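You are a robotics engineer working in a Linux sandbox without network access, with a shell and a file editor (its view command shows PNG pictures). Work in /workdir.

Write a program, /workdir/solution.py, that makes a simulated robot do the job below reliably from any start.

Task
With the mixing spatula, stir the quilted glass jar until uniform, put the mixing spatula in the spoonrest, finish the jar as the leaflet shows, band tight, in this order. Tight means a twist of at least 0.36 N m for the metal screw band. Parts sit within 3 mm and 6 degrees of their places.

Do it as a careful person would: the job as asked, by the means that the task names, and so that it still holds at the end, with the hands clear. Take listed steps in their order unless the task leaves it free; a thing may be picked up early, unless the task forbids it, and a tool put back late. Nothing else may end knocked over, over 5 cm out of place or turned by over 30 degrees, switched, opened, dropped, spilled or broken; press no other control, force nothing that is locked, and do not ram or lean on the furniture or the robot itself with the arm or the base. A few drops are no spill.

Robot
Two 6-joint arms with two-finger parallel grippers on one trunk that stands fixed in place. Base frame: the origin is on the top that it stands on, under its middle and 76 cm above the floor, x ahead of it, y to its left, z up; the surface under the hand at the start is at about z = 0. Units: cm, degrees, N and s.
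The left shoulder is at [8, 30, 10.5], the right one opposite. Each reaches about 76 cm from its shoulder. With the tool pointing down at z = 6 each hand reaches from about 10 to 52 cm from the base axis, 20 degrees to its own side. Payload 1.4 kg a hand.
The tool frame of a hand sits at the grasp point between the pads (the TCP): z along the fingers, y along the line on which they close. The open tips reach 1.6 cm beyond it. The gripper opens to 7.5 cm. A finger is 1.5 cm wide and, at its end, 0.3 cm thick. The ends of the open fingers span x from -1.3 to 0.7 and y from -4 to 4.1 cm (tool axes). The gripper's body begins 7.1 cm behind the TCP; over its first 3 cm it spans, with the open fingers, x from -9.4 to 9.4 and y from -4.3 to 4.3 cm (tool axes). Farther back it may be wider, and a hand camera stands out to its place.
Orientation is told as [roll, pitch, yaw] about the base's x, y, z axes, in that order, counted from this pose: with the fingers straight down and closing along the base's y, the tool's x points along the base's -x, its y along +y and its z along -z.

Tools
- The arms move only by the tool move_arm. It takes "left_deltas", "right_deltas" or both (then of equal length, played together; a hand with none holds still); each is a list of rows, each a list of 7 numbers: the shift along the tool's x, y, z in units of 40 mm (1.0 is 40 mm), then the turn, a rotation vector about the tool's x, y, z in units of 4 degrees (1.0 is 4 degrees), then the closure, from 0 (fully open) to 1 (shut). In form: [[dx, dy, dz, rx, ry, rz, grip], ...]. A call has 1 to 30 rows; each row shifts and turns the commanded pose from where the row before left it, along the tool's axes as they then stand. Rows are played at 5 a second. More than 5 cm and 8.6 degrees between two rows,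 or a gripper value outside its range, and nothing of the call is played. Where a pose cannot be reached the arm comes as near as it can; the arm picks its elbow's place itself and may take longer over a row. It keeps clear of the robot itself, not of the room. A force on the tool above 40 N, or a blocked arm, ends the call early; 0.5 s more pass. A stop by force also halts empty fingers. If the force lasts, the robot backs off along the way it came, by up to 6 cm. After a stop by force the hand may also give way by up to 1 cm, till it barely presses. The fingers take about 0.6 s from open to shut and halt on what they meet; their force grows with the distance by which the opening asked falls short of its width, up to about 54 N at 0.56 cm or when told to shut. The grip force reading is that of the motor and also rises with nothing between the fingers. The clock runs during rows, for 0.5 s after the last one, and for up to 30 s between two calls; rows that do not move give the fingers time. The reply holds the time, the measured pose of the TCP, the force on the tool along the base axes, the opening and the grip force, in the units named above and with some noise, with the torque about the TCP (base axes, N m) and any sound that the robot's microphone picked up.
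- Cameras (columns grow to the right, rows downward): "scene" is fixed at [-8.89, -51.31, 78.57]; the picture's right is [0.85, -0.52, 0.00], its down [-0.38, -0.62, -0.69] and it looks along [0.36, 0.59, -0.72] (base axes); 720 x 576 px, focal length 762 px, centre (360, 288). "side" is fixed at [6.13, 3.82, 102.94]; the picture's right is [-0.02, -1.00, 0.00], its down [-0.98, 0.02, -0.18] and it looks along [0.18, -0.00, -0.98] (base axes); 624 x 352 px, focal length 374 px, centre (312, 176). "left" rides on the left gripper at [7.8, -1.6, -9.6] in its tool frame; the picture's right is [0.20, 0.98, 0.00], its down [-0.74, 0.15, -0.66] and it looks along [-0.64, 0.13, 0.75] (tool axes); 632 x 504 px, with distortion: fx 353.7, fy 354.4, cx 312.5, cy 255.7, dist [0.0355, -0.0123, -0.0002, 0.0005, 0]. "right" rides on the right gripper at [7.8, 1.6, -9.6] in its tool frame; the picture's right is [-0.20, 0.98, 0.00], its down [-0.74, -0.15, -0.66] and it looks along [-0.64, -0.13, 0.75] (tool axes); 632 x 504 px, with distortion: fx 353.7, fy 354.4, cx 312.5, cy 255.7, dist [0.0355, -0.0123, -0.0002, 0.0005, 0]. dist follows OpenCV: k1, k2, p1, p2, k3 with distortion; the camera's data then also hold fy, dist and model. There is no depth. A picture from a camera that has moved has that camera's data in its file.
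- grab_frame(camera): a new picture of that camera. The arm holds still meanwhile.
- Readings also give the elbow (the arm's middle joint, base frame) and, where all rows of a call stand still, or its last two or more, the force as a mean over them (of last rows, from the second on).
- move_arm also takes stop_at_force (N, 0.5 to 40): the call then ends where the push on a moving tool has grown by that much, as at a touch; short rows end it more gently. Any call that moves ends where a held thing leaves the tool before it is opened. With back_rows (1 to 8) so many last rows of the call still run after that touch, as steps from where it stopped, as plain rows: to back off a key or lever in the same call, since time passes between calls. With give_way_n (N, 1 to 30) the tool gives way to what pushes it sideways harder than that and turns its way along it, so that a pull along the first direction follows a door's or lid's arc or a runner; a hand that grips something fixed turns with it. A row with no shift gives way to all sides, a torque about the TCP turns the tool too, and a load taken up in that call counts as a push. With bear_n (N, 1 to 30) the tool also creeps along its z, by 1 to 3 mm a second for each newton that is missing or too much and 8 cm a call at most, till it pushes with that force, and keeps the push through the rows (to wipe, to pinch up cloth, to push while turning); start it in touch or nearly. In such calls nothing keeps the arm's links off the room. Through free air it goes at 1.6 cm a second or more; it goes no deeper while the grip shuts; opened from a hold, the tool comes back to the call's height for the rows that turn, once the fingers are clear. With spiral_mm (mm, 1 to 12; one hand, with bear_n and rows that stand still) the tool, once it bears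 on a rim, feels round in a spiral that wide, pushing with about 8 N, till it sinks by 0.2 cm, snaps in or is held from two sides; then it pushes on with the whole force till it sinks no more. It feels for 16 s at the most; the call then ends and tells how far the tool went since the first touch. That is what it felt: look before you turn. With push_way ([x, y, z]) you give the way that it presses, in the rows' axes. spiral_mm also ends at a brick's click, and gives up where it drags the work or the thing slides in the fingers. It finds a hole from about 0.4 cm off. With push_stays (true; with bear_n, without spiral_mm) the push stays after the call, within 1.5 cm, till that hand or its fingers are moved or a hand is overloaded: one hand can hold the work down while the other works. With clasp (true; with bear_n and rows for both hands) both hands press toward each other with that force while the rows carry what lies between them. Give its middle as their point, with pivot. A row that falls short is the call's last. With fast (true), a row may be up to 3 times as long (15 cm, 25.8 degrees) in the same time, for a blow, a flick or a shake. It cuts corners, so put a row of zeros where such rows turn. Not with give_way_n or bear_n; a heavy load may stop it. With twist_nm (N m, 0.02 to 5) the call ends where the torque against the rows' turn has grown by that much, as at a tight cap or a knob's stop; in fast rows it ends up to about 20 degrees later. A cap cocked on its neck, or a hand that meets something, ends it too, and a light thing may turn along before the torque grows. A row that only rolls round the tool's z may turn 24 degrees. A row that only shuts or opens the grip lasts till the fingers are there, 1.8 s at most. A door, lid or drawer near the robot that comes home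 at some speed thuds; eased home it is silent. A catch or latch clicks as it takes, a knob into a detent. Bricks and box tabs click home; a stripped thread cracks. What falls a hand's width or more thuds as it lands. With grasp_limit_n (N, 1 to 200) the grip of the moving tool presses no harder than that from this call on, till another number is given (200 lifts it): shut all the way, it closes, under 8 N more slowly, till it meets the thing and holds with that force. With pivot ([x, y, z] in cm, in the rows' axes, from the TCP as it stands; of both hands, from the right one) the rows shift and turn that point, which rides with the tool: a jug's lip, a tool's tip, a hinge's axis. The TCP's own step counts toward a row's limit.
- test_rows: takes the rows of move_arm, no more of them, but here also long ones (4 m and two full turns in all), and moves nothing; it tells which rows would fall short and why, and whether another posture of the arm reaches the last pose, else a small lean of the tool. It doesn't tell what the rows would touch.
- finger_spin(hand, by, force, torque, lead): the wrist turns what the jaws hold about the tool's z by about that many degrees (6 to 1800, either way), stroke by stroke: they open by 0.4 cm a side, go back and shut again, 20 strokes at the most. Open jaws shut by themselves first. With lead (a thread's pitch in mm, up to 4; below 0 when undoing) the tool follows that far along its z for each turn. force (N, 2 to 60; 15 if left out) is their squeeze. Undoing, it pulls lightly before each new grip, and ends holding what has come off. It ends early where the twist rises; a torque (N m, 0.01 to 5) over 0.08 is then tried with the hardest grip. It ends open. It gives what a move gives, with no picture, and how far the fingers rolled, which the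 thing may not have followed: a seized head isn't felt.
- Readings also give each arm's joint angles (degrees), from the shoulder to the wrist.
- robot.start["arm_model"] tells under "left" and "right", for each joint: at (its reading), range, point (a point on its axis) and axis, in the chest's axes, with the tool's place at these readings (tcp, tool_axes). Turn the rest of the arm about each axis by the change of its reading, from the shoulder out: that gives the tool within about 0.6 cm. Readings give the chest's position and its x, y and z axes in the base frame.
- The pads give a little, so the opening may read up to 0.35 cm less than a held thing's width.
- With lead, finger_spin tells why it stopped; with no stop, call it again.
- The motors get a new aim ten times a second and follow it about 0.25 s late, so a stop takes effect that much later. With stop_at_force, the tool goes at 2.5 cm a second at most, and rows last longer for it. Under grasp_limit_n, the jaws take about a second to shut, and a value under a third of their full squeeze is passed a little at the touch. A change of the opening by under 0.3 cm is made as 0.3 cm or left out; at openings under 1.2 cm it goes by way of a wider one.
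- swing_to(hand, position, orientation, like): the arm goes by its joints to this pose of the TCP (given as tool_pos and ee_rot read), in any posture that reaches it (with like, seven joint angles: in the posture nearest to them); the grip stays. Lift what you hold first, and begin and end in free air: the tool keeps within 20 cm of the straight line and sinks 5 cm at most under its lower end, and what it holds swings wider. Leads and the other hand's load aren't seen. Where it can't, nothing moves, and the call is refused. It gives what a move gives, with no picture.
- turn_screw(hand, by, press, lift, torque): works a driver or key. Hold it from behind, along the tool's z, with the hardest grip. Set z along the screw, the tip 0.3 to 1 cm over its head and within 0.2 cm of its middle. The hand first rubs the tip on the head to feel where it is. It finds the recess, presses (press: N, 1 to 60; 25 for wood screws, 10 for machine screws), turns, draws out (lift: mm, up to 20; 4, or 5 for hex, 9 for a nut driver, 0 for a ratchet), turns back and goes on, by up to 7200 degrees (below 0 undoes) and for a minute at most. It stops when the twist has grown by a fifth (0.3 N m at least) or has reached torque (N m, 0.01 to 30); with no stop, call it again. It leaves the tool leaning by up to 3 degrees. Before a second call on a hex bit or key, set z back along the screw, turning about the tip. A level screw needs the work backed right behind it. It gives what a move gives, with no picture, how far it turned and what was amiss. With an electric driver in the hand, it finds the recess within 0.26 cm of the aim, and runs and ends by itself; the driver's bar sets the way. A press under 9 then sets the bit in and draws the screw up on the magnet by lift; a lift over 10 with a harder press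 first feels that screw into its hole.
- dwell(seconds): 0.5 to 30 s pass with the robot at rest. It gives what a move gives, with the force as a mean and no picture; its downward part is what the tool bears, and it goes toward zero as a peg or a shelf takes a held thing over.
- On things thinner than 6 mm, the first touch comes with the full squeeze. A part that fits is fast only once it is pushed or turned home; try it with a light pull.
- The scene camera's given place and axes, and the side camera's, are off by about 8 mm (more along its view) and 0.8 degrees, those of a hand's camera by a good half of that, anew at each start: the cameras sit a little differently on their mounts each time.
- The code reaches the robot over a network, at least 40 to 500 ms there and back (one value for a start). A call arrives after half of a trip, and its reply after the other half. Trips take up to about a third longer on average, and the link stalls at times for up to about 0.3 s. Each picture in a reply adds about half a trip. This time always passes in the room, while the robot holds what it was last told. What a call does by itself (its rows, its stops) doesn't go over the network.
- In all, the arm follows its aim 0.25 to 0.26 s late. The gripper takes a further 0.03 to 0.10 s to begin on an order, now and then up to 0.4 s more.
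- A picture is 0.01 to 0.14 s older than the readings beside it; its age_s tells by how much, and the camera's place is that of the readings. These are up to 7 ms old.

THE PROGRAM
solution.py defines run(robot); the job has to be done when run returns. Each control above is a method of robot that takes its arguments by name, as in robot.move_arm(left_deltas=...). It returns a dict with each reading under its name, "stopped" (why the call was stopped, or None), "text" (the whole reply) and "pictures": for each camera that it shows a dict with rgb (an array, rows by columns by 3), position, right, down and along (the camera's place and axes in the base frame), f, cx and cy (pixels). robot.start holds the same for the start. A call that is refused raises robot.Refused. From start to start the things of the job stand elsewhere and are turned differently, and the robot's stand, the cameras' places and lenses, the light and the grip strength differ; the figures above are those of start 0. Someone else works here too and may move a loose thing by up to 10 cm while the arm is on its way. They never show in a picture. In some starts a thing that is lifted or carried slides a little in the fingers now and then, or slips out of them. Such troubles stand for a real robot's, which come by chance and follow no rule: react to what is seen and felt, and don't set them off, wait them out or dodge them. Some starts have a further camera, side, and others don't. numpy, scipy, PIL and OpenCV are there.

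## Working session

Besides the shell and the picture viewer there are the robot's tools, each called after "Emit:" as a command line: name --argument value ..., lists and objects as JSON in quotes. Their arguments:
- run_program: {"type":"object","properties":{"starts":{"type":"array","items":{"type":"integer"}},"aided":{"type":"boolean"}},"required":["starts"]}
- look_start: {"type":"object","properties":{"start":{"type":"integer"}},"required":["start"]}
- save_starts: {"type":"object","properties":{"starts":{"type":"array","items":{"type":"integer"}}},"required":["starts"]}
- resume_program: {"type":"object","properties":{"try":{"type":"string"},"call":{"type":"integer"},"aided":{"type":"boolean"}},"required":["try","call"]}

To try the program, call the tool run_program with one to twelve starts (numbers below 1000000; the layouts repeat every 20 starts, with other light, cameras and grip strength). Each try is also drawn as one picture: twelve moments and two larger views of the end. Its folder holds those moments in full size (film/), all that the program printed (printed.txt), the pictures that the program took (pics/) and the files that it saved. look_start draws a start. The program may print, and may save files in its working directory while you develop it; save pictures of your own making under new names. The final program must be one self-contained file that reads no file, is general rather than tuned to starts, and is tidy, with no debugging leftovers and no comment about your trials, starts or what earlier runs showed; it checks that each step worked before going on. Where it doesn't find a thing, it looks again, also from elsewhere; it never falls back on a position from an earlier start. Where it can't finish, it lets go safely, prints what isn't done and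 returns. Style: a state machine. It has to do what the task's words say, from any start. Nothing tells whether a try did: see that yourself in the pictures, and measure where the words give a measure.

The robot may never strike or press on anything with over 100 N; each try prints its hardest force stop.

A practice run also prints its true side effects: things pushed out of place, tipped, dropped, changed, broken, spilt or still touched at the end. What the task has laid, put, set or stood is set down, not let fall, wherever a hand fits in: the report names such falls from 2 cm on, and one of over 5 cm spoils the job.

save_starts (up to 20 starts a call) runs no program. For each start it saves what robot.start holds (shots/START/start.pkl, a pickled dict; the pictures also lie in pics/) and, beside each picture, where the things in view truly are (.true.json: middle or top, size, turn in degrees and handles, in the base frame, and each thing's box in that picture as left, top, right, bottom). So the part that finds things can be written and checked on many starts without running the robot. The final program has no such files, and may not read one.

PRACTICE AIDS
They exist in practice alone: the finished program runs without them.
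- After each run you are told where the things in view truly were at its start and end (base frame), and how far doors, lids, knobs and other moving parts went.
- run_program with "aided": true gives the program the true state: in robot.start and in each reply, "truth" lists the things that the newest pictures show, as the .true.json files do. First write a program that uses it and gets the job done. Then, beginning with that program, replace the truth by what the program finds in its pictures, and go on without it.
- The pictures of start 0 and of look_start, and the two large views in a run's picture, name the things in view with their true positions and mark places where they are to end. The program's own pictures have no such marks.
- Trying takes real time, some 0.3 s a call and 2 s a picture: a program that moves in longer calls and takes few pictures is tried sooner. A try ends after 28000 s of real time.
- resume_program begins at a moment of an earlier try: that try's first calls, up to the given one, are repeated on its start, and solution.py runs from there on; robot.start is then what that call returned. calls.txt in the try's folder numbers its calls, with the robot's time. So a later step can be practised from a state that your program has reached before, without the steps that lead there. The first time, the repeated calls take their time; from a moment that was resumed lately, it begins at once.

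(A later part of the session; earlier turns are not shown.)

```bash
cd /workdir && cat src/h_stir.py && cat mix2.py && cat stirlab.py
```

```text
# ---------------------------------------------------------------- stirring

SWIRLS = (4, -4, 4, -4)              # the turns of one round
ROUNDS = (3, 5)                      # at least and at most
SWEEP = (1.9, 2.7)                   # how far the blade swings edgewise and flat on


def handy(bench, tool, spare):
    """Whether the right hand can hold the spatula so, and also that much nearer to the robot."""
    arm = bench.right
    tools = [shifted(tool, -spare * direction(yaw)) for yaw in (0, arm.bearing_of(tool))]
    return (bench.room_for(arm, Spatula, tool)[0] > 1
            and arm.margin(shifted(tool, 5 * Z), tool, *tools) > 4
            and arm.may_go(shifted(tool, 4 * Z), *tools))


def roomy_spot(bench, lying, grasp):
    """The nearest bare spot to which a grasp brings the spatula, with room for the proper one."""
    def bare(spot):
        line = apply(spot, np.linspace(-Spatula.tip, Spatula.tip, 12))
        gaps = [other.distance(frame, line).min() for other, frame in bench.places.items()]
        return min(*gaps, *Spatula.distance(spot, bench.clutter)) > 2

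    spots = [level((x, y, lying[2, 3]), yaw)
             for x in range(23, 34, 2) for y in range(-26, 0, 2) for yaw in range(-60, 21, 10)]
    spots.sort(key=lambda spot: apart(spot, lying) + gap(spot, lying)[1] / 10)
    return next((spot for spot in spots if bare(spot) and handy(bench, spot @ grasp, 0.5)
                 and handy(bench, spot @ Spatula.grasp, 2.5)), lying)


def take_spatula(bench, thing):
    """Take the spatula by its handle; where that lies too near the robot, move it out first."""
    arm = bench.right
    if not arm.held and not handy(bench, bench.place(Spatula) @ Spatula.grasp, 0.8):
        pick_up(bench, Spatula, Spatula.middle_grasps)
        bench.origins[Spatula] = roomy_spot(bench, bench.origins[Spatula], inverse(arm.hold))
        arm.askew = True
    take(bench, Spatula)


def side_views(bench):
    """Two pictures of the jar from the side, by the left hand."""
    arm, jar = bench.left, bench.place(Jar)
    yaws = arm.bearing_of(jar) + np.array([27, -33])
    postures = [arm.posture(pose(jar[:3, 3] + 13 * Z - 12 * direction(yaw), hand_turn(yaw, 33)))
                for yaw in yaws]
    views = []
    for posture in sorted(postures, key=lambda posture: np.abs(posture - arm.goal).max()):
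        arm.travel(posture)
        views.append(arm.look())
    bench.measure_jar(views)
    return views


def upright_spatula(bench, height):
    """The hand's pose that holds the spatula on the jar's axis, its tip at a height."""
    arm, jar = bench.right, bench.places[Jar]
    rotation = turn((arm.bearing_of(jar) - 120) * Z) @ turn(90 * Y)
    return pose(jar[:3, 3] + height * Z, rotation) @ pose(-Spatula.tip) @ inverse(arm.hold)


def side_grip(centre, yaw, back=0.0):
    """The left hand's pose on the jar's neck or band, from the side."""
    return pose(centre - back * direction(yaw), hand_turn(yaw, 68)) @ pose(-0.8 * Z)


def side_yaw(bench):
    """The heading of the left hand in that grip; it leaves room for the right one."""
    return bench.right.bearing_of(bench.place(Jar)) - 83


def hold_neck(bench):
    """Take the jar by its neck in the left hand, and press it on the table."""
    arm, yaw = bench.left, side_yaw(bench)
    neck = bench.places[Jar][:3, 3] + 9.3 * Z
    arm.move(side_grip(neck + Z, yaw, 7), side_grip(neck, yaw, 3))
    arm.move(side_grip(neck, yaw), speed=3)
    arm.shut()
    require(abs(arm.opening - Jar.neck) < 0.25, "the left hand missed the jar's neck")
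    arm.press(8, 0.8 * Z)


def tint(view, yaw):
    """How brown the top of the contents is, on the near side of the jar in the left hand."""
    outward = np.array([-direction(yaw + angle) for angle in range(-50, 50)])
    points = apply(view.tool, 0.8 * Z) + 2.75 * outward - np.arange(2.2, 4.8, 0.05)[:, None, None] * Z
    red, _, blue = sample(view.rgb, view.project(points)).mean((0, 1))
    return np.log(red / blue)


def swirl(arm, turns):
    """Run the blade out to the jar's wall, round it and back; the wrist stays as it is."""
    angles = np.linspace(0, 2 * np.pi * abs(turns), 7 * abs(turns) + 1)
    ramp = np.minimum(1, np.minimum(angles, angles[::-1]) / 3)
    path = ramp[:, None] * SWEEP * np.c_[np.cos(angles), np.sign(turns) * np.sin(angles)]
    path = path @ (arm.target @ arm.hold)[:3, 1:3].T
    levers = np.radians(arm.levers(arm.goal, apply(arm.hold, Spatula.tip)))[:3]
    arm.play(arm.goal + np.c_[path @ np.linalg.inv(levers), 0 * path])


def blended(tints):
    """Whether the stirring is done: another round has changed nothing."""
    rounds = len(tints) - 1
    return rounds >= ROUNDS[1] or (rounds >= ROUNDS[0] and tints[-2] - tints[-1] < 0.02)


def stir(bench, thing):
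    """Hold the jar and stir in rounds, both ways, looking at it and at the blade after each."""
    left, right = bench.arms
    yaw = side_yaw(bench)
    right.travel(bench.overhand(upright_spatula(bench, 12)))
    bench.measure_held(right, side_views(bench), (0.4, 0.3, 0.5, 0, 4, 2))
    hold_neck(bench)
    right.move(upright_spatula(bench, 11), speed=5, still=1)
    while True:
        view = left.look()
        bench.blends[bench.rounds:] = [tint(view, yaw)]
        if blended(bench.blends):
            break
        bench.measure_held(right, [view], (0.25, 0.05, 0.1, 0, 4, 0))
        right.move(upright_spatula(bench, 11), upright_spatula(bench, 1.35), speed=6)
        for turns in SWIRLS:
            swirl(right, turns)
        bench.rounds += 1
        right.move(upright_spatula(bench, 11), speed=6, still=1)
    left.press(0, left.push_point)
    left.open()
    left.shift(-5 * direction(yaw))


def lay_spatula(bench, thing):
    """Lay the spatula along the middle of the spoonrest."""
    arm = bench.right
    bench.park(bench.left)
    bench.place(Spoonrest)
    floor = pose(1.45 * Z)
    grasp = bench.best_grasp(arm, Spoonrest, [floor @ inverse(arm.hold)])
    arm.travel(arm.posture(over(arm, bench.places[Spoonrest] @ grasp, 6)))
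    view = arm.look()
    rest = bench.measure(Spoonrest, [view])
    bench.measure_held(arm, [view], (0.3, 0.1, 0.2, 0, 2, 1))
    lying = inverse(rest) @ set_down(bench, arm, rest @ floor)
    ends = apply(lying, [Spatula.tip, -Spatula.tip])
    require((np.abs(ends[:, :2]) < (10.2, 2.6)).all(), "the spatula is not inside the spoonrest")


from stirlab import *
pi=np.pi
def circ(rows,turns,a,b,lead=0,z=0):
    an=np.linspace(0,2*pi*abs(turns),int(rows*abs(turns))+1);r=np.minimum(1,np.minimum(an,an[::-1])/3);an=an*np.sign(turns);s=np.sign(turns)
    return r[:,None]*np.c_[a*np.cos(an),b*np.sin(an),z+0*an,-lead*s*np.sin(an),lead*s*np.cos(an)]
def liss(n,a,pa,b,pb,ph=0):
    k=np.arange(n+1);r=np.minimum(1,np.minimum(k,k[::-1])/2)
    return r[:,None]*np.c_[a*np.sin(2*pi*k/pa+ph),b*np.sin(2*pi*k/pb),0*k,0*k,0*k]
def pts(L): return np.array([list(p)+[0]*(5-len(p)) for p in L],float)
def chop(k):
    g=np.random.default_rng(k);L=[]
    for i in range(5):
        y,n=g.uniform(-1,1,2)*(1.0,1.9);L+=[(y,n,6),(y,n,6),(y,n,3),(y,n,0),(-y*.5,-n*.3,0),(-y*.5,-n*.3,3)]
    return pts([(0,0,3)]+L[:-1])
def fold(k):
    s=(-1)**k;L=[]
    for y in(-.7,.7,0): L+=[(y,2.2*s,0),(y,2.4*s,1),(y,2.3*s,5.5),(y,0,6),(y,-2.3*s,6),(y,-2.3*s,3),(y,-2.3*s,0),(y,-2*s,0),(y,0,0)]
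    return pts(L)
def perform(arm,P):
    F=arm.target@arm.hold@pose(Spatula.tip);A=np.c_[F[:3,1],F[:3,2],Z]
    if np.abs(P[:,3:]).max()>0:
        arm.follow([pose(F[:3,3]+A@p[:3],turn(np.cross(A[:,:2]@p[3:5],Z))@F[:3,:3])@pose(-Spatula.tip)@inverse(arm.hold) for p in P])
    else:
        J=np.radians(arm.levers(arm.goal,apply(arm.hold,Spatula.tip)))[:3];T=arm.target
        arm.play([arm.posture(shifted(T,p[2]*Z),arm.goal)+np.r_[A[:,:2]@p[:2]@np.linalg.inv(J),0,0,0] for p in P])
def shares(top,wall):
    out=[]
    for im,m in((top,np.hypot(*np.mgrid[-1:1:1j*top.shape[0],-1:1:1j*top.shape[1]])<.7),(wall,np.ones(wall.shape[:2],bool))):
        c=np.log(cv2.GaussianBlur(im,(0,0),1.5)+np.float32(5));w=(c[...,0]-c[...,2])[m];w=w-np.percentile(w,8);out+=[(w>.3).mean(),w.mean()]
    return np.round(out,3)
def mix(bench,rounds,tip=1.2):
    left,right=bench.arms;R=bench.rig.robot;yaw=side_yaw(bench);tops=[];walls=[]
    right.travel(bench.overhand(upright_spatula(bench,12)))
    bench.measure_held(right,side_views(bench),(0.4,0.3,0.5,0,4,2));hold_neck(bench);jar=bench.places[Jar][:3,3]
    def look():
        U=upright_spatula(bench,11.5);a=(U@right.hold)[:3,1];a=a*np.sign(a[0])
        right.move(U,shifted(U,7*a),speed=12,still=1);top=plane(right.look(),jar+5*Z,X,Y,(-3.3,3.3),(-3.3,3.3),30,0);right.move(U,speed=12)
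        u=unrolled(left.look(),yaw);tops.append(top);walls.append(u[60:200]);log('look',R.t,shares(top,u[125:195]),tipT(R),time.strftime('%T'))
        pickle.dump((tops,walls),open('mix.pkl','wb'))
    look()
    for calls in rounds:
        right.move(upright_spatula(bench,tip+1.5),speed=12);right.move(upright_spatula(bench,tip),speed=5)
        for P in calls: perform(right,P)
        look()
    left.press(0,left.push_point);left.open();left.shift(-5*direction(yaw))
def rounds(f,sizes=(1,1,2,4)):
    k=itertools.count();return [[f(next(k)) for _ in range(n)] for n in sizes]
PAT={1:rounds(lambda k:circ(7,4*(-1)**k,2,2.8)),2:rounds(lambda k:circ(4,7*(-1)**k,2.3,3.2)),3:rounds(lambda k:liss(29,1,29,3,6,k)),
 4:rounds(lambda k:circ(9,3*(-1)**k,1.6,2.2,9)),6:rounds(lambda k:circ(9,3*(-1)**k,1.6,2.2,-9)),7:rounds(chop),9:rounds(fold),10:rounds(lambda k:circ(5,5.8,1.1,1.5)),11:rounds(lambda k:liss(29,2.2,4,1.3,29))}
def main(robot,PAT=PAT,tip=1.2):
    s=which(robot)
    STATES['stir']=(lambda b,t:mix(b,PAT[s],tip),Spatula,'lay the spatula in the spoonrest')
    go(robot,until='take the lid',scene=False)
def sheet(run,starts):
    rows=[]
    for s in starts:
        try: t,w=pickle.load(open(f'/workdir/runs/{run}_start{s}/mix.pkl','rb'))
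        except Exception: continue
        ims=[cv2.resize(i,(170,170)) for i in t]+[cv2.resize(i,(243,170)) for i in w[-2:]];cv2.putText(ims[0],str(s),(3,18),0,.7,(255,0,0),2);rows.append(ims)
    row(rows)
from wrap import *
def which(robot):
    return min(range(20),key=lambda s:np.abs(np.array(pickle.load(open(f'/workdir/shots/{s}/start.pkl','rb'))['pictures']['scene']['position'])-robot.start['pictures']['scene']['position']).sum())
def tipT(R):
    t=R.T('spatula');j=R.T('quilted');return '%s t%s | jar %s y%s t%s'%(t.get('centre'),t.get('tilt'),j.get('centre'),j['yaw'],j.get('tilt'))
def inspect(bench):
    L,A=bench.arms;jar=bench.places[Jar];ims=[]
    bench.park(A)
    yaw=L.bearing_of(jar)
    for d in (25,-30):
        L.travel(L.posture(pose(jar[:3,3]+8*Z-7.5*direction(yaw+d),hand_turn(yaw+d,40))));ims.append(upright(L.look(),jar[:2,3],3.6,(-1,7.5),55))
    L.travel(L.posture(view_pose(L,jar[:3,3]+5*Z,-Z,20.5,60,(0,-.45))));ims.append(plane(L.look(),jar[:3,3]+5*Z,X,Y,(-3.6,3.6),(-3.6,3.6),55,0))
    montage(ims,4,396,'n.png')
    yaw=side_yaw(bench);neck=jar[:3,3]+9.3*Z
    L.travel(L.posture(side_grip(neck+6*Z,yaw,7)));L.move(side_grip(neck,yaw,4));L.move(side_grip(neck,yaw),speed=3);L.shut(54)
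    up=np.array([27,6,28.]);T=pose(up,hand_turn(-60,108))@pose(-.8*Z)
    L.move(side_grip(neck+6*Z,yaw),T,speed=8)
    down=T[:3,0]*np.sin(np.radians(68))+T[:3,2]*np.cos(np.radians(68));bot=up+8.6*down
    A.preset();A.travel(np.array([18,-16,158,-65,33,-30.]));v=A.look()
    a=T[:3,1];ims.append(plane(v,bot,a,np.cross(down,a),(-4,4),(-4,4),50,0));montage(ims,4,396,'n.png')
def main(robot,sweep,tip,pump=0,resume=None):
    ims=[];sw=core.swirl;us=core.upright_spatula;core.SWEEP=sweep;core.ROUNDS=(2,2)
    core.upright_spatula=lambda b,h:us(b,tip if h<2 else h)
    def swirl2(arm,turns):
        if pump:
            angles = np.linspace(0, 2 * np.pi * abs(turns), 7 * abs(turns) + 1)
            ramp = np.minimum(1, np.minimum(angles, angles[::-1]) / 3)
            path = ramp[:, None] * sweep * np.c_[np.cos(angles), np.sign(turns) * np.sin(angles)]
            path = path @ (arm.target @ arm.hold)[:3, 1:3].T+np.outer(pump*(1-np.cos(1.25*angles))/2,Z)
            levers = np.radians(arm.levers(arm.goal, apply(arm.hold, Spatula.tip)))[:3]
            arm.play(arm.goal + np.c_[path @ np.linalg.inv(levers), 0 * path])
        else: sw(arm,turns)
        R=arm.rig.robot;L=arm.rig.left
        log('swirl',R.t,'tip',apply(arm.pose@arm.hold,Spatula.tip),tipT(R),arm.force.round(1),L.force.round(1),time.strftime('%T'))
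        ims.append(L.look().rgb[:440,150:480][::-1,::-1]);montage(ims,4,330,'m.png')
    core.swirl=swirl2
    STATES['take the lid']=(lambda b,t:inspect(b),Lid,'lay the lid on')
    go(robot,resume,until='lay the lid on',scene=False)
```

```bash
cd /workdir; cat wrap.py dev.py meas.py mont.py; cat build.sh; cat tmp/full.py tmp/labrun.py; cat tmp/j1.py; cat tmp/d.py
```

```text
"""instrumented run of the state machine"""
from meas import *
import copy
KEY={'jar':'quilted','lid':'flat metal','band':'screw band','label':'scrub label','collar':'collar','scoop':'scoop','vial':'vial','spatula':'spatula','spoonrest':'spoonrest','board':'board'}
def short(n): return next((k for k,v in KEY.items() if v in n),n)
def go(robot,resume=None,until=None,scene=True,skip=(),edit=None):
    if resume:
        d=load(resume,robot);bench=d['bench'];R=bench.rig.robot;state=d['state']
    else: R=Proxy(robot);bench=Bench(R);state=ORDER[0]
    was={};fits=[];views={};cnt=[0]
    def moved(name=None,kw=None,rep=None):
        for n,t in R.truth.items():
            if n=='lid' or any(a.held and KEY[a.held.name] in n for a in bench.arms): continue
            c=np.array(t.get('centre',t.get('top')));now=(c,t.get('tilt',0),t.get('yaw',0))
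            if n in was and np.linalg.norm(c-was[n][0])<.25 and abs(now[1]-was[n][1])<3 and abs(wrap(now[2]-was[n][2]))<(999 if 'band' in n else 2 if 'quilted' in n else 4): continue
            if n in was: log('      ~',R.n,short(n),c,'y%d t%d'%(now[2],now[1]))
            was[n]=now
    moved();R.hook=moved
    look=Arm.look
    def look2(a):
        v=look(a);v.n=R.n;v.side=a.side;views[v.n]=v;return v
    Arm.look=look2
    fe=core.fit_edges;lc=core.locate
    def fe2(edges,guess,vs,spread,*a,fe=fe,**k):
        F,q=fe(edges,guess,vs,spread,*a,**k);fr=sys._getframe(1)
        if fr.f_code.co_name=='locate': return F,q
        th=fr.f_locals.get('thing') or getattr(fr.f_locals.get('arm'),'held',None)
        name=th.name if th else '?';t=R.T(KEY.get(name,'?'));c=t.get('centre',t.get('top'))
        fits.append(dict(name=name,by=fr.f_code.co_name,edges=edges,guess=guess,F=F,q=q,spread=spread,views=[v.n for v in vs],truth=t))
        if fr.f_code.co_name!='find': log('   fit',len(fits)-1,name,fr.f_code.co_name[7:],[v.side[0]+str(v.n) for v in vs],F[:3,3],'y%.0f t%.0f q%.2f'%(yaw_of(F),tilt_of(F),q),'d%.2f'%gap(F,guess)[0],'T',c,t.get('tilt') or '')
        return F,q
    import functools;core.fit_edges=fe2;core.locate=functools.partial(fe2,fe=lc)
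    fd=Survey.find
    def fd2(s,th,*a,**k):
        F=fd(s,th,*a,**k);t=R.T(KEY.get(th.name,'?'));log('   find',th.name,None if F is None else '%s %d'%(F[:3,3],yaw_of(F)),'T',t.get('centre',t.get('top')),t['yaw']);return F
    Survey.find=fd2
    def traced(owner,name,fmt):
        f=getattr(owner,name)
        def g(*a,**k):
            r=f(*a,**k);log('  ',name,R.n,fmt(a,r));return r
        setattr(owner,name,g)
    traced(Arm,'shut',lambda a,r:'%s %s'%(a[0].opening,a[0].force.round(1)))
    traced(Arm,'one_sided',lambda a,r:a[0].opening)
    traced(Arm,'land',lambda a,r:apply(a[0].pose,TIP)-apply(a[1],TIP))
    traced(Rig,'feel',lambda a,r:(a[0].left.force,a[0].right.force))
    traced(core,'hook',lambda a,r:round(r,2));traced(core,'twist_band',lambda a,r:'%.2f %s jar %s band %s'%(a[0].twist,r-a[1],R.T('quilted')['yaw'],R.T('screw band')['yaw']))
    if hasattr(core,'tint'): traced(core,'tint',lambda a,r:round(r,3))
    class End(Exception): pass
    def wrapstep(name,f):
        def g(b,th):
            if name==until: raise End
            cnt[0]+=1;rig=b.rig;rig.robot=None;pickle.dump(dict(rig=rig,bench=b,n=R.n,truth=R.truth,state=name),open('c%d.pkl'%R.n,'wb'));rig.robot=R
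            log('==',name,'call',R.n,'t',R.t,time.strftime('%T'))
            if name in skip: return
            try: return f(b,th)
            except StepFailed as e: log('!!',name,R.n,e);print('!',name,R.n,end='');raise
            finally:
                if scene and name!=ORDER[0] and not name.startswith('take'): R.grab_frame(camera='scene')
        return g
    for k,v in list(STATES.items()): STATES[k]=(wrapstep(k,v[0]),)+v[1:]
    try:
        if edit: state=edit(bench) or state
        core.finish(bench,core.work(bench,state))
    except End: print('until',R.n)
    finally:
        log('end call',R.n,'t',R.t,time.strftime('%T'),'support',[a.support for a in bench.arms])
        out={}
        for n,v in views.items(): w=copy.copy(v);w.rgb=w.grey=None;out[n]=w
        pickle.dump(dict(fits=fits,views=out),open('fits.pkl','wb'))
def fits_of(run):
    d=pickle.load(open(f'/workdir/runs/{run}/fits.pkl','rb'))
    files={s:sorted(f for f in glob.glob(f'/workdir/runs/{run}/pics/*_{s}.png') if not os.path.basename(f).startswith('000_')) for s in('left','right')}
    for s in files:
        for v,f in zip([v for n,v in sorted(d['views'].items()) if v.side==s],files[s]): v.file=f
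    class V(dict):
        def __getitem__(s,n):
            v=dict.__getitem__(s,n)
            if v.rgb is None: v.rgb=cv2.imread(v.file)[:,:,::-1].copy();v.grey=cv2.cvtColor(v.rgb,cv2.COLOR_RGB2GRAY)
            return v
    return d['fits'],V(d['views'])

def show(run,ks,size=330,cols=4):
    fits,V=fits_of(run);ims=[]
    for k in ks:
        f=fits[k];ims+=[overlay(V[n],f['edges'],f['F'],size) for n in f['views'][:2]]
    montage(ims,cols,size)
"""dev harness: loads src/*.py into module 'core'"""
import sys,types,glob,pickle,os,time,traceback
sys.path.insert(0,'/workdir')
core=types.ModuleType('core');sys.modules['core']=core
for f in sorted(glob.glob('/workdir/src/*.py')): exec(compile(open(f).read(),f,'exec'),core.__dict__)
from core import *
from mont import montage
np.set_printoptions(precision=2,suppress=True,linewidth=220)
_log=None
def log(*a):
    global _log
    if _log is None: _log=open('log.txt','a')
    print(*[round(float(x),2) if isinstance(x,(float,np.floating)) else x for x in a],file=_log,flush=True)
core.log=log
STD=('stopped','text','t','truth','pictures','chest position','chest axes','taken')
class Proxy:
    def __init__(s,robot,n=0): s.r=robot;s.n=n;s.start=robot.start;s.Refused=robot.Refused;s.truth={};s.take(robot.start);s.t=0;s.hook=None
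    def take(s,rep):
        for t in rep.get('truth') or []: s.truth[t['name']]=t
    def __getattr__(s,name):
        if name.startswith('__'): raise AttributeError(name)
        def f(**kw):
            s.n+=1
            try: rep=getattr(s.r,name)(**kw)
            except s.Refused as e: log('#',s.n,name,'REFUSED',e);raise
            s.take(rep);s.t=rep.get('t',s.t);s.last=rep
            ex={k:v for k,v in rep.items() if k not in STD and not k.startswith(('left_','right_')) and 'joints allow' not in k and 'stops so far' not in k and name!='test_rows'}
            if ex or rep['stopped']: log('#',s.n,name,rep['stopped'] or '',ex)
            if s.hook: s.hook(name,kw,rep)
            return rep
        return f
    def T(s,key):
        if not any(key in k for k in s.truth): return dict(yaw=None)
        t=[v for k,v in s.truth.items() if key in k][0];return t
    def say(s,*keys): return ' | '.join(f"{k} {s.T(k).get('centre')} y{s.T(k)['yaw']} t{s.T(k).get('tilt')}" for k in keys)
def save(name,rig,**extra):
    r=rig.robot;rig.robot=None
    pickle.dump(dict(rig=rig,n=r.n,truth=r.truth,**extra),open(name+'.pkl','wb'));rig.robot=r
    log('saved',name,'call',r.n);print('saved',name,'call',r.n)
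def load(path,robot=None):
    d=pickle.load(open(f'/workdir/runs/{path}.pkl','rb'))
    for a in (d['rig'].left,d['rig'].right):
        if not hasattr(a,'aim'): a.aim=None
        if not hasattr(a,'push'): a.push=0.;a.push_point=TIP;a.held=None;a.hold=np.eye(4)
    if type(robot).__name__=='Fake': robot.adopt(d['rig'])
    if robot is not None:
        p=Proxy(robot,d['n']);p.truth={**d['truth'],**p.truth};d['rig'].robot=p
    return d
def fixed(robot,cam='scene'):
    p=robot.grab_frame(camera=cam)['pictures'][cam];return View(p,stated_camera(p))
SURVEY={'left':[(0,-10,95,75,90,-30),(-5,-30,110,75,90,-90),(25,-25,110,80,115,-95),(40,0,110,80,135,-80),(40,-5,95,80,115,-100),(80,-25,125,75,140,-95),(35,-20,105,82,90,0),(-5,-10,115,75,45,50),(0,-25,120,80,45,80),(5,-20,100,75,65,60),(10,10,85,80,65,90),(25,-15,120,30,70,100),(45,-5,90,80,75,85),(40,-15,95,75,95,95)],
'right':[(0,-10,95,75,90,-30),(-5,-30,110,75,90,-90),(50,-10,115,55,125,-100),(55,10,75,80,105,-100),(75,-5,105,75,135,-95),(60,-15,105,80,120,-75),(35,-20,105,82,90,0),(40,0,90,80,65,80),(15,15,90,80,40,65),(20,0,110,70,45,90),(-5,-15,115,70,40,85),(10,-20,125,35,40,75),(25,-25,120,65,50,85),(5,-30,110,80,60,70)]}
PARK=(0,-20,105,70,90,0)
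def view_pose(arm,point,toward,dist,roll,pixel=(0,-0.3)):
    """tool pose: camera at point - toward*dist, point at normalised pixel"""
    ray=arm.mount[:3,:3]@unit([*pixel,1]);R0=hand_turn(roll,0);a=R0@ray;b=unit(toward)
    R=turn(unit(np.cross(a,b))*np.degrees(np.arccos(a@b)))@R0
    return pose(np.array(point)-b*dist-R@arm.mount[:3,3],R)
from dev import *
def closeups():
    rig=load('006_start8/cal')['rig'];out=[]
    for d in pickle.load(open('/workdir/runs/004_start8/data.pkl','rb'))['data']:
        arm=getattr(rig,d['side']);arm.note(d['r']);v=View(d['pic'],arm.pose@arm.mount);v.tool=arm.pose;v.opening=arm.opening;out.append(v)
    return out
def plane(v,o,a,b,ra,rb,ppc,grid=1):
    A,B=np.meshgrid(np.arange(ra[0],ra[1],1/ppc),np.arange(rb[1],rb[0],-1/ppc))
    uv=v.project(np.array(o)+A[...,None]*a+B[...,None]*b).astype(np.float32)
    im=cv2.remap(v.rgb,uv[...,0],uv[...,1],cv2.INTER_CUBIC)
    if grid:
      for x in np.arange(np.ceil(ra[0]),ra[1],grid):
        for y in np.arange(np.ceil(rb[0]),rb[1],grid): cv2.circle(im,(int(round((x-ra[0])*ppc)),int(round((rb[1]-y)*ppc))),1,(255,0,0),-1)
        cv2.putText(im,'%g'%x,(int((x-ra[0])*ppc)-5,im.shape[0]-4),0,.35,(255,255,0),1)
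      for y in np.arange(np.ceil(rb[0]),rb[1],grid): cv2.putText(im,'%g'%y,(2,int((rb[1]-y)*ppc)+4),0,.35,(255,255,0),1)
    return im
def upright(v,xy,r,rb,ppc):
    o=np.r_[xy,0];a=unit(np.cross(o-v.camera[:3,3],Z));return plane(v,o,a,Z,(-r,r),rb,ppc)
def row(ims,path='tmp/a.png'):
    def h(ims):
        H=max(i.shape[0] for i in ims);return np.hstack([np.pad(i,((0,H-i.shape[0]+4),(0,4),(0,0))) for i in ims])
    rows=[h(r) for r in (ims if isinstance(ims[0],list) else [ims])];W=max(r.shape[1] for r in rows)
    cv2.imwrite('/workdir/'+path,np.vstack([np.pad(r,((0,0),(0,W-r.shape[1]),(0,0))) for r in rows])[:,:,::-1])
def overlay(v,edges,frame,size=420,pad=25):
    eye=apply(inverse(frame),v.camera[:3,3]);P=v.project(apply(frame,np.vstack([e.seen_from(eye)[0] for e in edges])))
    Q=np.clip(P,0,(632,504));c=(Q.min(0)+Q.max(0))/2;h=(Q.max(0)-Q.min(0)).max()/2+pad;s=size/2/h
    im=cv2.warpAffine(v.rgb,np.array([[s,0,size/2-s*c[0]],[0,s,size/2-s*c[1]]]),(size,size),flags=cv2.INTER_CUBIC)
    ok=sample(clear_mask(v),P[None],cv2.INTER_NEAREST)[0]
    for p,o in zip((P-c)*s+size/2,ok):
        if abs(p).max()<5000: cv2.circle(im,tuple((p*16).astype(int)),12,(255,0,0) if o else (0,80,255),-1,cv2.LINE_AA,4)
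    return im
def rzmap(items,rr,zz,ppc=80,arc=(0,180)):
    Rg,Zg=np.meshgrid(np.arange(*rr,1/ppc),np.arange(zz[1],zz[0],-1/ppc));tot=0;n=1e-6
    for v,F in items:
        im=cv2.GaussianBlur(np.log(v.rgb+np.float32(25)),(0,0),.7);g=np.sqrt(((cv2.Sobel(im,5,1,0)/8)**2+(cv2.Sobel(im,5,0,1)/8)**2).mean(2));g=g/(g+.06);m=np.float32(clear_mask(v))
        h=heading(apply(inverse(F),v.camera[:3,3]))
        for a in np.arange(-175,180,10):
            if not arc[0]<=abs(a)<=arc[1]: continue
            uv=v.project(apply(F,Rg[...,None]*direction(a+h)+Zg[...,None]*Z));w=sample(m,uv).min();tot=tot+w*sample(g,uv,cv2.INTER_CUBIC);n+=w
    im=tot/n;im=cv2.applyColorMap(np.uint8(255*(im-im.min())/np.ptp(im)),cv2.COLORMAP_TURBO)[:,:,::-1].copy()
    for r in np.arange(np.ceil(rr[0]*2)/2,rr[1],.5):
        for z in np.arange(np.ceil(zz[0]*2)/2,zz[1],.5):
            p=(int((r-rr[0])*ppc),int((zz[1]-z)*ppc));cv2.circle(im,p,1,(255,255,255),-1)
            if r%1==0 and z%1==0: cv2.putText(im,'%g,%g'%(r,z),p,0,.35,(255,255,255),1)
    return im
def radial(items,z,rr,arc,y=0):
    r=np.arange(*rr,.02);tot=0;n=1e-6
    for v,F in items:
        im=cv2.GaussianBlur(np.log(v.rgb+np.float32(25)),(0,0),.6);m=np.float32(clear_mask(v));e=apply(inverse(F),v.camera[:3,3])-Y*y
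        a=np.arange(-177.5,180,5);a=np.radians(a[(abs(a)>=arc[0])&(abs(a)<=arc[1])]+heading(e))
        uv=v.project(apply(F,np.stack([np.outer(np.cos(a),r),np.outer(np.sin(a),r)+y,np.full((len(a),len(r)),z)],-1)))
        g=np.linalg.norm(np.gradient(sample(im,uv,cv2.INTER_CUBIC),axis=1),axis=2)/1.73/np.linalg.norm(np.gradient(uv,axis=1),axis=2);g=g/(g+.04);w=sample(m,uv).min(1);tot=tot+w@g;n+=w.sum()
    p=tot/n;k=[i for i in range(1,len(r)-1) if p[i]>p[i-1] and p[i]>=p[i+1]];k=sorted(sorted(k,key=lambda i:-p[i])[:5])
    return ' '.join('%.2f(%d)'%(r[i],100*p[i]) for i in k)
import cv2,numpy as np
def montage(ims,cols,w,path='tmp/a.png',labels=None):
    if not ims: return
    h=int(max(i.shape[0]*w/i.shape[1] for i in ims));out=[]
    for k,im in enumerate(ims):
        t=np.zeros((h,w,3),np.uint8);hh=int(im.shape[0]*w/im.shape[1])
        t[:hh]=cv2.resize(np.ascontiguousarray(im),(w,hh),interpolation=cv2.INTER_AREA if w<im.shape[1] else cv2.INTER_CUBIC)
        cv2.putText(t,str(labels[k] if labels is not None else k),(4,16),0,0.55,(255,0,0),2);out.append(t)
    while len(out)%cols: out.append(np.zeros_like(out[0]))
    cv2.imwrite(path,np.vstack([np.hstack(out[i:i+cols]) for i in range(0,len(out),cols)])[:,:,::-1])
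#!/bin/bash
python - <<'P'
import glob
s='\n\n\n'.join(open(f).read().strip('\n') for f in sorted(glob.glob('/workdir/src/*.py')))+'\n'
compile(s,'s','exec');open('/workdir/solution.py','w').write(s);print(s.count('\n'),'lines')
P
import sys; sys.path.insert(0,'/workdir')
from wrap import *
def run(robot):
    core.SWIRLS=(1,);core.ROUNDS=(1,1)
    go(robot)
import sys; sys.path.insert(0,'/workdir');sys.path.insert(0,'/workdir/tmp')
from wrap import *
import lablog
def run(robot):
    lablog.install(False)
    go(robot,skip=ORDER[1:4],until='take the collar',scene=False)
import sys,glob,json,os,cv2,numpy as np
def crop(f,P,half,size=300):
    j=json.load(open(f[:-4]+'.json'));im=cv2.imread(f)
    R=np.array([j['right'],j['down'],j['along']]);l=R@(np.array(P)-j['position']);u=l[:2]/l[2]*j['f']+(j['cx'],j['cy']);h=half/l[2]*j['f'];s=size/2/h
    return cv2.warpAffine(im,np.array([[s,0,size/2-s*u[0]],[0,s,size/2-s*u[1]]]),(size,size),flags=cv2.INTER_CUBIC)
if __name__=='__main__':
    r=sys.argv[1];fs=[f'runs/{r}/pics/{n}.png' for n in sys.argv[2:]]
    ims=[crop(f,(31.1,5.3,4.5),5,380) for f in fs]
    for im,f in zip(ims,fs): cv2.putText(im,os.path.basename(f)[:-4],(4,14),0,.5,(0,0,255),1)
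    while len(ims)%3: ims.append(0*ims[0])
    cv2.imwrite('tmp/a.png',np.vstack([np.hstack(ims[i:i+3]) for i in range(0,len(ims),3)]))
import sys;sys.path.insert(0,'/workdir')
import dry2
dry2.BEND=float(sys.argv[2]);dry2.dry(int(sys.argv[1]))
```

```bash
cd /workdir && cat src/a_geom.py src/b_arm.py
```

```text
"""Stir a sugar scrub, then close and dress its jar as the leaflet shows.

Units are cm, degrees, N and N m. A pose is a 4 x 4 matrix in the base frame.
"""
import itertools

import cv2
import numpy as np
from scipy import ndimage
from scipy.optimize import least_squares
from scipy.spatial.transform import Rotation

X, Y, Z = np.eye(3)
DOWN = np.diag([-1.0, 1.0, -1.0])


class StepFailed(Exception):
    """A step did not work; the state machine may try it again."""


def require(condition, complaint):
    if not condition:
        raise StepFailed(complaint)


# ---------------------------------------------------------------- geometry

def unit(v):
    v = np.asarray(v, float)
    return v / np.maximum(np.linalg.norm(v, axis=-1, keepdims=True), 1e-12)


def turn(vector):
    """Rotation matrix of a rotation vector."""
    return cv2.Rodrigues(np.radians(np.asarray(vector, float)))[0]


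def turn_vector(matrix):
    return Rotation.from_matrix(matrix[:3, :3]).as_rotvec(degrees=True)


def pose(position=(0, 0, 0), rotation=np.eye(3)):
    result = np.eye(4)
    result[:3, :3], result[:3, 3] = rotation, position
    return result


def inverse(frame):
    return pose(-frame[:3, :3].T @ frame[:3, 3], frame[:3, :3].T)


def apply(frame, points):
    return np.asarray(points, float) @ frame[:3, :3].T + frame[:3, 3]


def shifted(frame, shift):
    return pose(frame[:3, 3] + shift, frame[:3, :3])


def level(position, yaw=0.0):
    """Pose of a thing that stands upright."""
    return pose(position, turn(yaw * Z))


def hand_turn(yaw, lean=0.0):
    """Tool rotation: fingers down, leant forward by lean, then turned by yaw."""
    return turn(yaw * Z) @ turn(-lean * Y) @ DOWN


def heading(v):
    return np.degrees(np.arctan2(v[1], v[0]))


def direction(yaw):
    return turn(yaw * Z) @ X


def wrap(angle):
    return (angle + 180) % 360 - 180


def tilt_of(frame):
    return np.degrees(np.arccos(np.clip(frame[2, 2], -1, 1)))


def yaw_of(frame):
    return heading(frame[:3, 0])


def apart(a, b):
    """Level distance between two poses."""
    return np.linalg.norm(a[:2, 3] - b[:2, 3])


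def gap(a, b):
    """Distance and angle between two poses."""
    return (np.linalg.norm(a[:3, 3] - b[:3, 3]),
            np.linalg.norm(turn_vector(a[:3, :3].T @ b[:3, :3])))


def blend(a, b, share):
    twist = turn_vector(a[:3, :3].T @ b[:3, :3])
    return pose(a[:3, 3] + share * (b[:3, 3] - a[:3, 3]), a[:3, :3] @ turn(share * twist))


# ---------------------------------------------------------------- the robot

JOINTS = [0, 1, 3, 4, 5, 6]          # the readings also list a joint that cannot move
FULL_OPENING, FULL_SQUEEZE = 7.5, 54
FRICTION = np.array([0.28, 0.62, 0.42, 0.42, 0.48, 0.45])   # how far a joint trails its aim
FLEX = np.array([0, 0.04, 0.04, 0.45, 0.6, 0.6])            # sag per N m of weight
PLAY = np.array([0.13, 0.025, 0.01, 0.01, 0.03, 0.035])     # slack behind each motor
STIFFNESS = np.array([80, 80, 80, 10, 10, 10])              # N m per radian
SWIVEL, SHOULDER, WRIST = np.array([[1, 0, 0, 0, 0, 0], [0, 1, 0, 0, 0, 0], [0, 0, 0, 1, 1, 1]])
LINK_MASSES = np.array([0, 1.4, 1.0, 0.46, 0.35, 0.6])
HAND_CENTRE = (-3.4, 0, -10)
TIP = 1.55 * Z                       # the point between the fingers' ends
FINGERTIPS = np.array([[0.4, -4.0, 1.64], [0.4, 4.0, 1.64]])
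FINGER = np.array([[0.7, 0, 1.6], [-0.6, 0, 1.5], [-4.5, 0, -4.1], [-9, 0, -6.5], [1.2, 0, -5.7],
                   [0.7, 0.35, 1.6], [0.9, 0.9, -1.0], [1.4, 2.8, -5.7], [1.4, 2.8, -7.2]])
PALM = np.array(list(itertools.product((-10.3, -6, -2, 1.5), (-4.3, 0, 4.3), (-7, -8.7))))
CAMERA_BODY = np.array(list(itertools.product((-1.4, 1.4), (-1.4, 1.4), (-2.6, 0.2))))
HEADROOM = 12.0                      # hands travel above this height
MAST_ROOM = 7.0                      # and this far from the robot's own mast
PARKED = np.array([0, -20, 105, 70, 90, 0.0])
SIDEWAYS = np.array([0, 0, 130, -20, 90, 90.0])             # one finger above the other


class Chain:
    """Kinematics of one arm."""

    def __init__(self, start, side):
        model = start["arm_model"][side]
        chest = pose(start["chest position"], np.array(start["chest axes"]).T)
        self.home = np.array(model["at"])[JOINTS]
        self.low, self.high = np.array(model["range"])[JOINTS].T
        self.points = apply(chest, np.array(model["point"])[JOINTS])
        self.axes = unit(np.array(model["axis"])[JOINTS] @ chest[:3, :3].T)
        axes = Rotation.from_matrix(chest[:3, :3] @ np.array(model["tool_axes"]).T).as_matrix()
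        self.tool = pose(apply(chest, model["tcp"]), axes)

    def frames(self, joints):
        """Tool pose, and a point on and the direction of each joint's axis."""
        rotation, shift = np.eye(3), np.zeros(3)
        points, axes = [], []
        for point, axis, angle in zip(self.points, self.axes, joints - self.home):
            points.append(rotation @ point + shift)
            axes.append(rotation @ axis)
            rotation = rotation @ turn(axis * angle)
            shift = points[-1] - rotation @ point
        return pose(shift, rotation) @ self.tool, np.array(points), np.array(axes)

    def forward(self, joints):
        return self.frames(joints)[0]

    def solve(self, goal, seed):
        """Joint angles near seed for a tool pose, whatever their limits, or None."""
        joints = np.array(seed, float)
        for _ in range(60):
            tool, points, axes = self.frames(joints)
            twist = cv2.Rodrigues(goal[:3, :3] @ tool[:3, :3].T)[0].ravel()
            error = np.r_[goal[:3, 3] - tool[:3, 3], 15 * twist]
            if np.linalg.norm(error) < 1e-3:
                return joints
            jacobian = np.vstack([np.cross(axes, tool[:3, 3] - points).T, 15 * axes.T])
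            step = np.degrees(np.linalg.solve(jacobian.T @ jacobian + 0.1 * np.eye(6),
                                              jacobian.T @ error))
            joints += step * min(1, 20 / np.abs(step).max())
        return None

    def margin(self, joints):
        """Distance to the nearest joint limit."""
        if joints is None:
            return -np.inf
        return np.minimum(joints - self.low, self.high - joints).min()

    def sag(self, joints):
        """How far the links' weight bends each joint beyond its reading."""
        tool, points, axes = self.frames(joints)
        centres = np.vstack([(points[:4] + points[1:5]) / 2, points[5], apply(tool, HAND_CENTRE)])
        weights = np.outer(LINK_MASSES, -0.0981 * Z)
        torques = [np.cross(centres[j:] - points[j], weights[j:]).sum(0) @ axes[j]
                   for j in range(6)]
        return FLEX * torques


class View:
    """A picture with the pose of its camera."""

    def __init__(self, picture, camera):
        self.rgb = np.ascontiguousarray(picture["rgb"], np.uint8)
        self.grey = cv2.cvtColor(self.rgb, cv2.COLOR_RGB2GRAY)
        self.focal = np.array([picture["f"], picture.get("fy", picture["f"])], float)
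        self.centre = np.array([picture["cx"], picture["cy"]], float)
        self.distortion = np.array(picture.get("dist", np.zeros(5)), float)
        self.camera = camera
        self.joints = self.tool = self.opening = None

    def project(self, points):
        local = apply(inverse(self.camera), points)
        xy = np.clip(local[..., :2] / np.maximum(local[..., 2:], 0.01), -30, 30)
        r2 = np.minimum((xy * xy).sum(-1, keepdims=True), 2)
        k1, k2 = self.distortion[:2]
        return xy * (1 + k1 * r2 + k2 * r2 * r2) * self.focal + self.centre

    def local_rays(self, pixels):
        """Unit directions of pixels in the camera's own axes."""
        raw = (np.asarray(pixels, float).reshape(-1, 1, 2) - self.centre) / self.focal
        xy = cv2.undistortPoints(raw, np.eye(3), self.distortion).reshape(-1, 2)
        return unit(np.c_[xy, np.ones(len(xy))])


def stated_camera(picture):
    axes = np.array([picture["right"], picture["down"], picture["along"]], float).T
    return pose(picture["position"], Rotation.from_matrix(axes).as_matrix())


def tips_at(position, rotation):
    """The tool pose with the fingers' ends at a position."""
    return pose(position, rotation) @ pose(-TIP)


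class Arm:
    """One arm, steered in true (calibrated) poses, with its joints' friction fed forward."""

    def __init__(self, rig, side):
        start = rig.robot.start
        self.rig, self.side = rig, side
        self.chain = Chain(start, side)
        self.base = self.chain.points[0]
        self.stated_mount = inverse(self.chain.tool) @ stated_camera(start["pictures"][side])
        self.mount, self.offsets, self.support = self.stated_mount, np.zeros(6), 0
        self.joints = self.goal = self.chain.home      # read and wanted joint angles
        self.lead = np.zeros(6)                        # the motors' aim is goal + lead
        self.slack = np.zeros(6)
        self.aim = None                                # the commanded pose, where known
        self.push, self.push_point = 0.0, TIP          # a downward push, and where it acts
        self.closure, self.squeeze = 0.0, FULL_SQUEEZE
        self.held, self.hold = None, np.eye(4)         # what it grips, and its pose in the hand
        self.askew = False                             # whether that needs a new grip
        self.note(start)

    def note(self, reply):
        """Take in the readings of a reply."""
        def reading(name):
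            return np.array(reply[f"{self.side}_{name}"], float)

        rotation = Rotation.from_euler("xyz", reading("ee_rot"), degrees=True).as_matrix() @ DOWN
        coarse = reading("joint angles")[JOINTS]
        fine = self.chain.solve(pose(reading("tool_pos"), rotation), coarse)
        joints = coarse if fine is None else fine
        self.slack = np.clip(self.slack + joints - self.joints, -PLAY, PLAY)
        self.joints = joints
        self.force = reading("mean force" if f"{self.side}_mean force" in reply else "wrist_force")
        self.torque = reading("wrist_torque")
        self.opening = float(reading("grip_width"))

    def true_pose(self, joints):
        return self.chain.forward(joints + self.chain.sag(joints) + self.offsets)

    @property
    def pose(self):
        return self.true_pose(self.joints - self.slack)

    @property
    def target(self):
        return self.true_pose(self.goal)

    def joints_for(self, tool, seed=None):
        """Readings at which the hand truly has this pose, or None."""
        if seed is None:
            swivel = heading(tool[:3, 3] - self.base) * self.chain.axes[0, 2]
            seed = np.array([swivel, 15, 90, 55, 90, 0])
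        joints = self.chain.solve(tool, seed + self.offsets)
        if joints is None:
            return None
        joints[5] = wrap(joints[5])
        return joints - self.offsets - self.chain.sag(joints)

    def posture(self, tool, seed=None):
        """Readings for a pose; where the wrist cannot bend so far, the hand leans a little."""
        axis = np.cross(direction(self.bearing_of(tool)), Z)
        for lean in np.arange(0, 15, 0.5):
            joints = self.joints_for(tips_at(apply(tool, TIP), turn(lean * axis) @ tool[:3, :3]), seed)
            if joints is not None and joints[3] < self.chain.high[3] - 1:
                break
        require(self.chain.margin(joints) >= 0,
                f"the {self.side} hand cannot reach {tool[:3, 3].round(1)}")
        return joints

    def bearing_of(self, frame):
        return heading(frame[:3, 3] - self.base)

    def margin(self, *tools):
        """Least room to a joint limit over a run of poses."""
        least, joints = np.inf, None
        for tool in tools:
            joints = self.joints_for(tool, joints)
            least = min(least, self.chain.margin(joints))
        return least

    def may_go(self, *tools):
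        """Whether the robot lets the hand through these poses; it keeps it off its own body."""
        if self.aim is None:
            self.play([], still=1)
        aims = [self.aim] + [self.chain.forward(self.joints_for(tool)) for tool in tools]
        steps = [inverse(a) @ b for a, b in zip(aims, aims[1:])]
        rows = [np.r_[step[:3, 3] / 4, turn_vector(step) / 4, self.closure].tolist() for step in steps]
        reply = self.rig.robot.test_rows(**{f"{self.side}_deltas": rows})
        return "robot's body" not in reply["text"]

    def anchor(self):
        """Give the motors an aim that is known again: where the arm stands."""
        joints = np.clip(self.joints, self.chain.low + 1, self.chain.high - 1)
        tool = self.chain.forward(joints)
        angles = Rotation.from_matrix(tool[:3, :3] @ DOWN).as_euler("xyz", degrees=True)
        try:
            self.rig.call("swing_to", hand=self.side, position=tool[:3, 3].tolist(),
                          orientation=angles.tolist(), like=np.insert(joints, 2, 0).tolist())
            self.aim = tool
        except self.rig.robot.Refused:
            self.aim = None
        self.goal, self.lead, self.push = joints, np.zeros(6), 0.0

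    def play(self, path, still=0):
        """Run through joint angles, one row each, then stand for some rows."""
        if self.aim is None:
            self.anchor()
        if self.aim is None:
            self.aim = self.chain.forward(self.goal)
        path = list(path) + [path[-1] if len(path) else self.goal] * still
        for first in range(0, len(path), 30):
            rows = []
            for goal in path[first:first + 30]:
                lead = self.lead + 5 * (goal - self.goal)
                reach = FRICTION + PLAY
                lead = np.clip(lead, np.minimum(self.lead, -reach), np.maximum(self.lead, reach))
                self.slack = np.clip(self.slack + goal - self.goal, -PLAY, PLAY)
                self.joints = self.joints + goal - self.goal
                rows.append(self.row(goal, lead))
            self.send(rows)

    def row(self, goal, lead):
        """The row to a new aim. The robot rounds rows, so the rest is carried over."""
        torques = self.levers(goal, self.push_point) @ Z * -self.push / 100
        aim = np.clip(goal + lead + np.degrees(torques / STIFFNESS),
                      self.chain.low + 0.3, self.chain.high - 0.3)
        self.goal, self.lead = goal, lead
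        step = inverse(self.aim) @ self.chain.forward(aim)
        shift, twist = step[:3, 3].round(2), turn_vector(step).round(2)
        self.aim = self.aim @ pose(shift, turn(twist))
        return [*(shift / 4).tolist(), *(twist / 4).tolist(), self.closure]

    def send(self, rows):
        try:
            reply = self.rig.call("move_arm", **{f"{self.side}_deltas": rows}, grasp_limit_n=self.squeeze)
        except self.rig.robot.Refused as refusal:
            self.anchor()
            raise StepFailed(f"a move of the {self.side} arm was refused: {refusal}")
        stopped = reply["stopped"] or any("out of reach" in key for key in reply)
        if stopped:
            self.anchor()
        if self.held and self.opening < 0.4 * self.held.width:
            lost, self.held = self.held, None
            raise StepFailed(f"the {lost.name} slipped out of the hand")
        require(not stopped, f"the {self.side} arm stopped: {reply['stopped'] or 'out of reach'}")

    def swing(self, *postures, pace=1.0, still=0):
        """Go through postures on straight lines in joint space."""
        path, last = [], self.goal
        for posture in np.array(postures, float):
            samples = [self.chain.forward(q) for q in np.linspace(last, posture, 9)]
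            length, angle = 8 * np.max([gap(a, b) for a, b in zip(samples, samples[1:])], 0)
            count = int(max(length / 2.8, angle / 6, np.abs(posture - last).max() / 8) / pace) + 1
            path += list(np.linspace(last, posture, count + 1)[1:])
            last = posture
        self.play(path, still)

    def outline(self, opening):
        """Points on the surface of the hand, in the tool's frame."""
        finger = FINGER + Y * opening / 2
        finger = np.array([(a + b) / 2 for a, b in itertools.combinations_with_replacement(finger, 2)])
        return np.vstack([finger, finger * (1, -1, 1), PALM, apply(self.mount, CAMERA_BODY)])

    def raised(self, joints):
        """A posture nearby in which the hand and its load are clear of all that stands."""
        points = self.outline(FULL_OPENING * (1 - self.closure))
        if self.held:
            points = np.vstack([points, apply(self.hold, self.held.corners())])
        for _ in range(40):
            tool = self.true_pose(joints)
            x, y, z = apply(tool, points).T
            low, close = z.min() < HEADROOM, np.hypot(x, y).min() < MAST_ROOM
            if not (low or close):
                break
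            moved = self.joints_for(shifted(tool, 0.6 * (Z if low else X)), joints)
            joints = moved if self.chain.margin(moved) > 2 else joints - (SHOULDER if low else SWIVEL)
        return joints

    def travel(self, posture, still=1):
        """Go to a posture over all that stands on the table."""
        way = [self.raised(joints) for joints in np.linspace(self.goal, posture, 10)]
        self.swing(*way, posture, still=still)

    def follow(self, tools, still=0):
        """Run through tool poses, one row each."""
        path = [self.goal]
        for tool in tools:
            path.append(self.posture(tool, path[-1]))
        self.play(path[1:], still)

    def move(self, *tools, speed=10.0, still=0):
        """Go through tool poses on straight lines, at speed cm a second."""
        path, last = [], self.target
        for tool in tools:
            length, angle = gap(last, tool)
            count = int(max(5 * length / speed, angle / min(6, 2 + speed / 2))) + 1
            path += [blend(last, tool, (k + 1) / count) for k in range(count)]
            last = tool
        self.follow(path, still)

    def shift(self, by, speed=6.0, still=0):
        self.move(shifted(self.target, by), speed=speed, still=still)

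    def settle(self, tool, point=TIP, within=0.05, tries=8):
        """Bring a point of the tool exactly over its place at the given pose.

        Only the wrist moves. It backs off and comes again each time, since a
        sticking joint does not follow a small change of its aim.
        """
        wanted, overshoot = apply(tool, point), np.zeros(6)
        for count in range(tries):
            error = (wanted - apply(self.pose, point))[:2]
            if np.linalg.norm(error) < within * (1 + count / 12):
                break
            levers = np.radians(self.levers(self.joints, point))[3:, :2]
            change = np.linalg.solve(levers @ levers.T + 0.002 * np.eye(3), levers @ error)
            goal = self.joints + np.r_[0, 0, 0, np.clip(change, -2, 2)]
            back, forth = -WRIST * (FRICTION + 0.6), WRIST * (0.8 * FRICTION - overshoot)
            self.send([self.row(goal, lead) for lead in (back, back, forth)])
            overshoot += (self.joints - goal) / (count + 2)
        self.goal, self.lead = self.joints, self.goal + self.lead - self.joints

    def dip(self, depth, point=TIP):
        """Lower a point of the tool by the shoulder alone; the other joints stay stuck."""
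        depth = max(0, depth)
        angle = -depth / np.radians(self.levers(self.joints, point))[1, 2]
        goals = np.linspace(self.joints, self.joints + SHOULDER * angle, int(depth / 0.2) + 3)
        self.send([self.row(goal, SHOULDER * FRICTION) for goal in [*goals, goals[-1], goals[-1]]])
        self.goal = self.joints

    def land(self, tool, height, point=TIP, within=0.07):
        """Come down exactly on a pose from a height over it; tells how much too high it ends."""
        joints = self.posture(tool, self.goal)
        above = self.true_pose(joints + SHOULDER * height / np.radians(self.levers(joints, point))[1, 2])
        self.move(above, speed=4)
        self.settle(above, point, within)
        self.dip(apply(self.pose, point)[2] - apply(tool, point)[2], point)
        return apply(self.pose, point)[2] - apply(tool, point)[2]

    def press(self, force, point=TIP):
        """Bear straight down on what a point of the tool touches."""
        self.push_point = point
        rows = []
        for self.push in np.linspace(self.push, force, int(abs(force - self.push) / 4) + 2):
            rows.append(self.row(self.goal, self.lead))
        self.send(rows + [self.row(self.goal, self.lead) for _ in range(3)])

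    def levers(self, joints, point):
        """How a point of the tool moves for a radian of each joint."""
        tool, points, axes = self.chain.frames(joints + self.offsets)
        return np.cross(axes, apply(tool, point) - points)

    def preset(self, width=FULL_OPENING):
        """Give the fingers an opening during the next move."""
        self.closure, self.held = float(np.clip(1 - width / FULL_OPENING, 0, 1)), None

    def open(self, width=FULL_OPENING):
        self.preset(width)
        self.play([], still=2)
        self.squeeze = FULL_SQUEEZE

    def shut(self, squeeze=FULL_SQUEEZE):
        self.closure, self.squeeze = 1.0, squeeze
        self.play([], still=4)

    def one_sided(self, widths, finger):
        """Run through openings while the finger on that side (1 or -1) stays where it is."""
        start, rows = self.target @ pose(finger * Y * FULL_OPENING * (1 - self.closure) / 2), []
        for width in widths:
            self.preset(width)
            goal = self.posture(start @ pose(-finger * Y * width / 2), self.goal)
            rows.append(self.row(goal, np.clip(self.lead + 5 * (goal - self.goal), -FRICTION, FRICTION)))
        self.send(rows)

    def look(self):
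        picture = self.rig.robot.grab_frame(camera=self.side)["pictures"][self.side]
        view = View(picture, self.pose @ self.mount)
        view.tool, view.opening = self.pose, self.opening
        view.joints = self.joints - self.slack + self.chain.sag(self.joints)
        return view


class Rig:
    """The robot with its two arms."""

    def __init__(self, robot):
        self.robot = robot
        self.left, self.right = Arm(self, "left"), Arm(self, "right")

    def call(self, name, **arguments):
        reply = getattr(self.robot, name)(**arguments)
        self.left.note(reply)
        self.right.note(reply)
        return reply

    def feel(self):
        """Take force readings at rest."""
        self.call("dwell", seconds=0.6)
```

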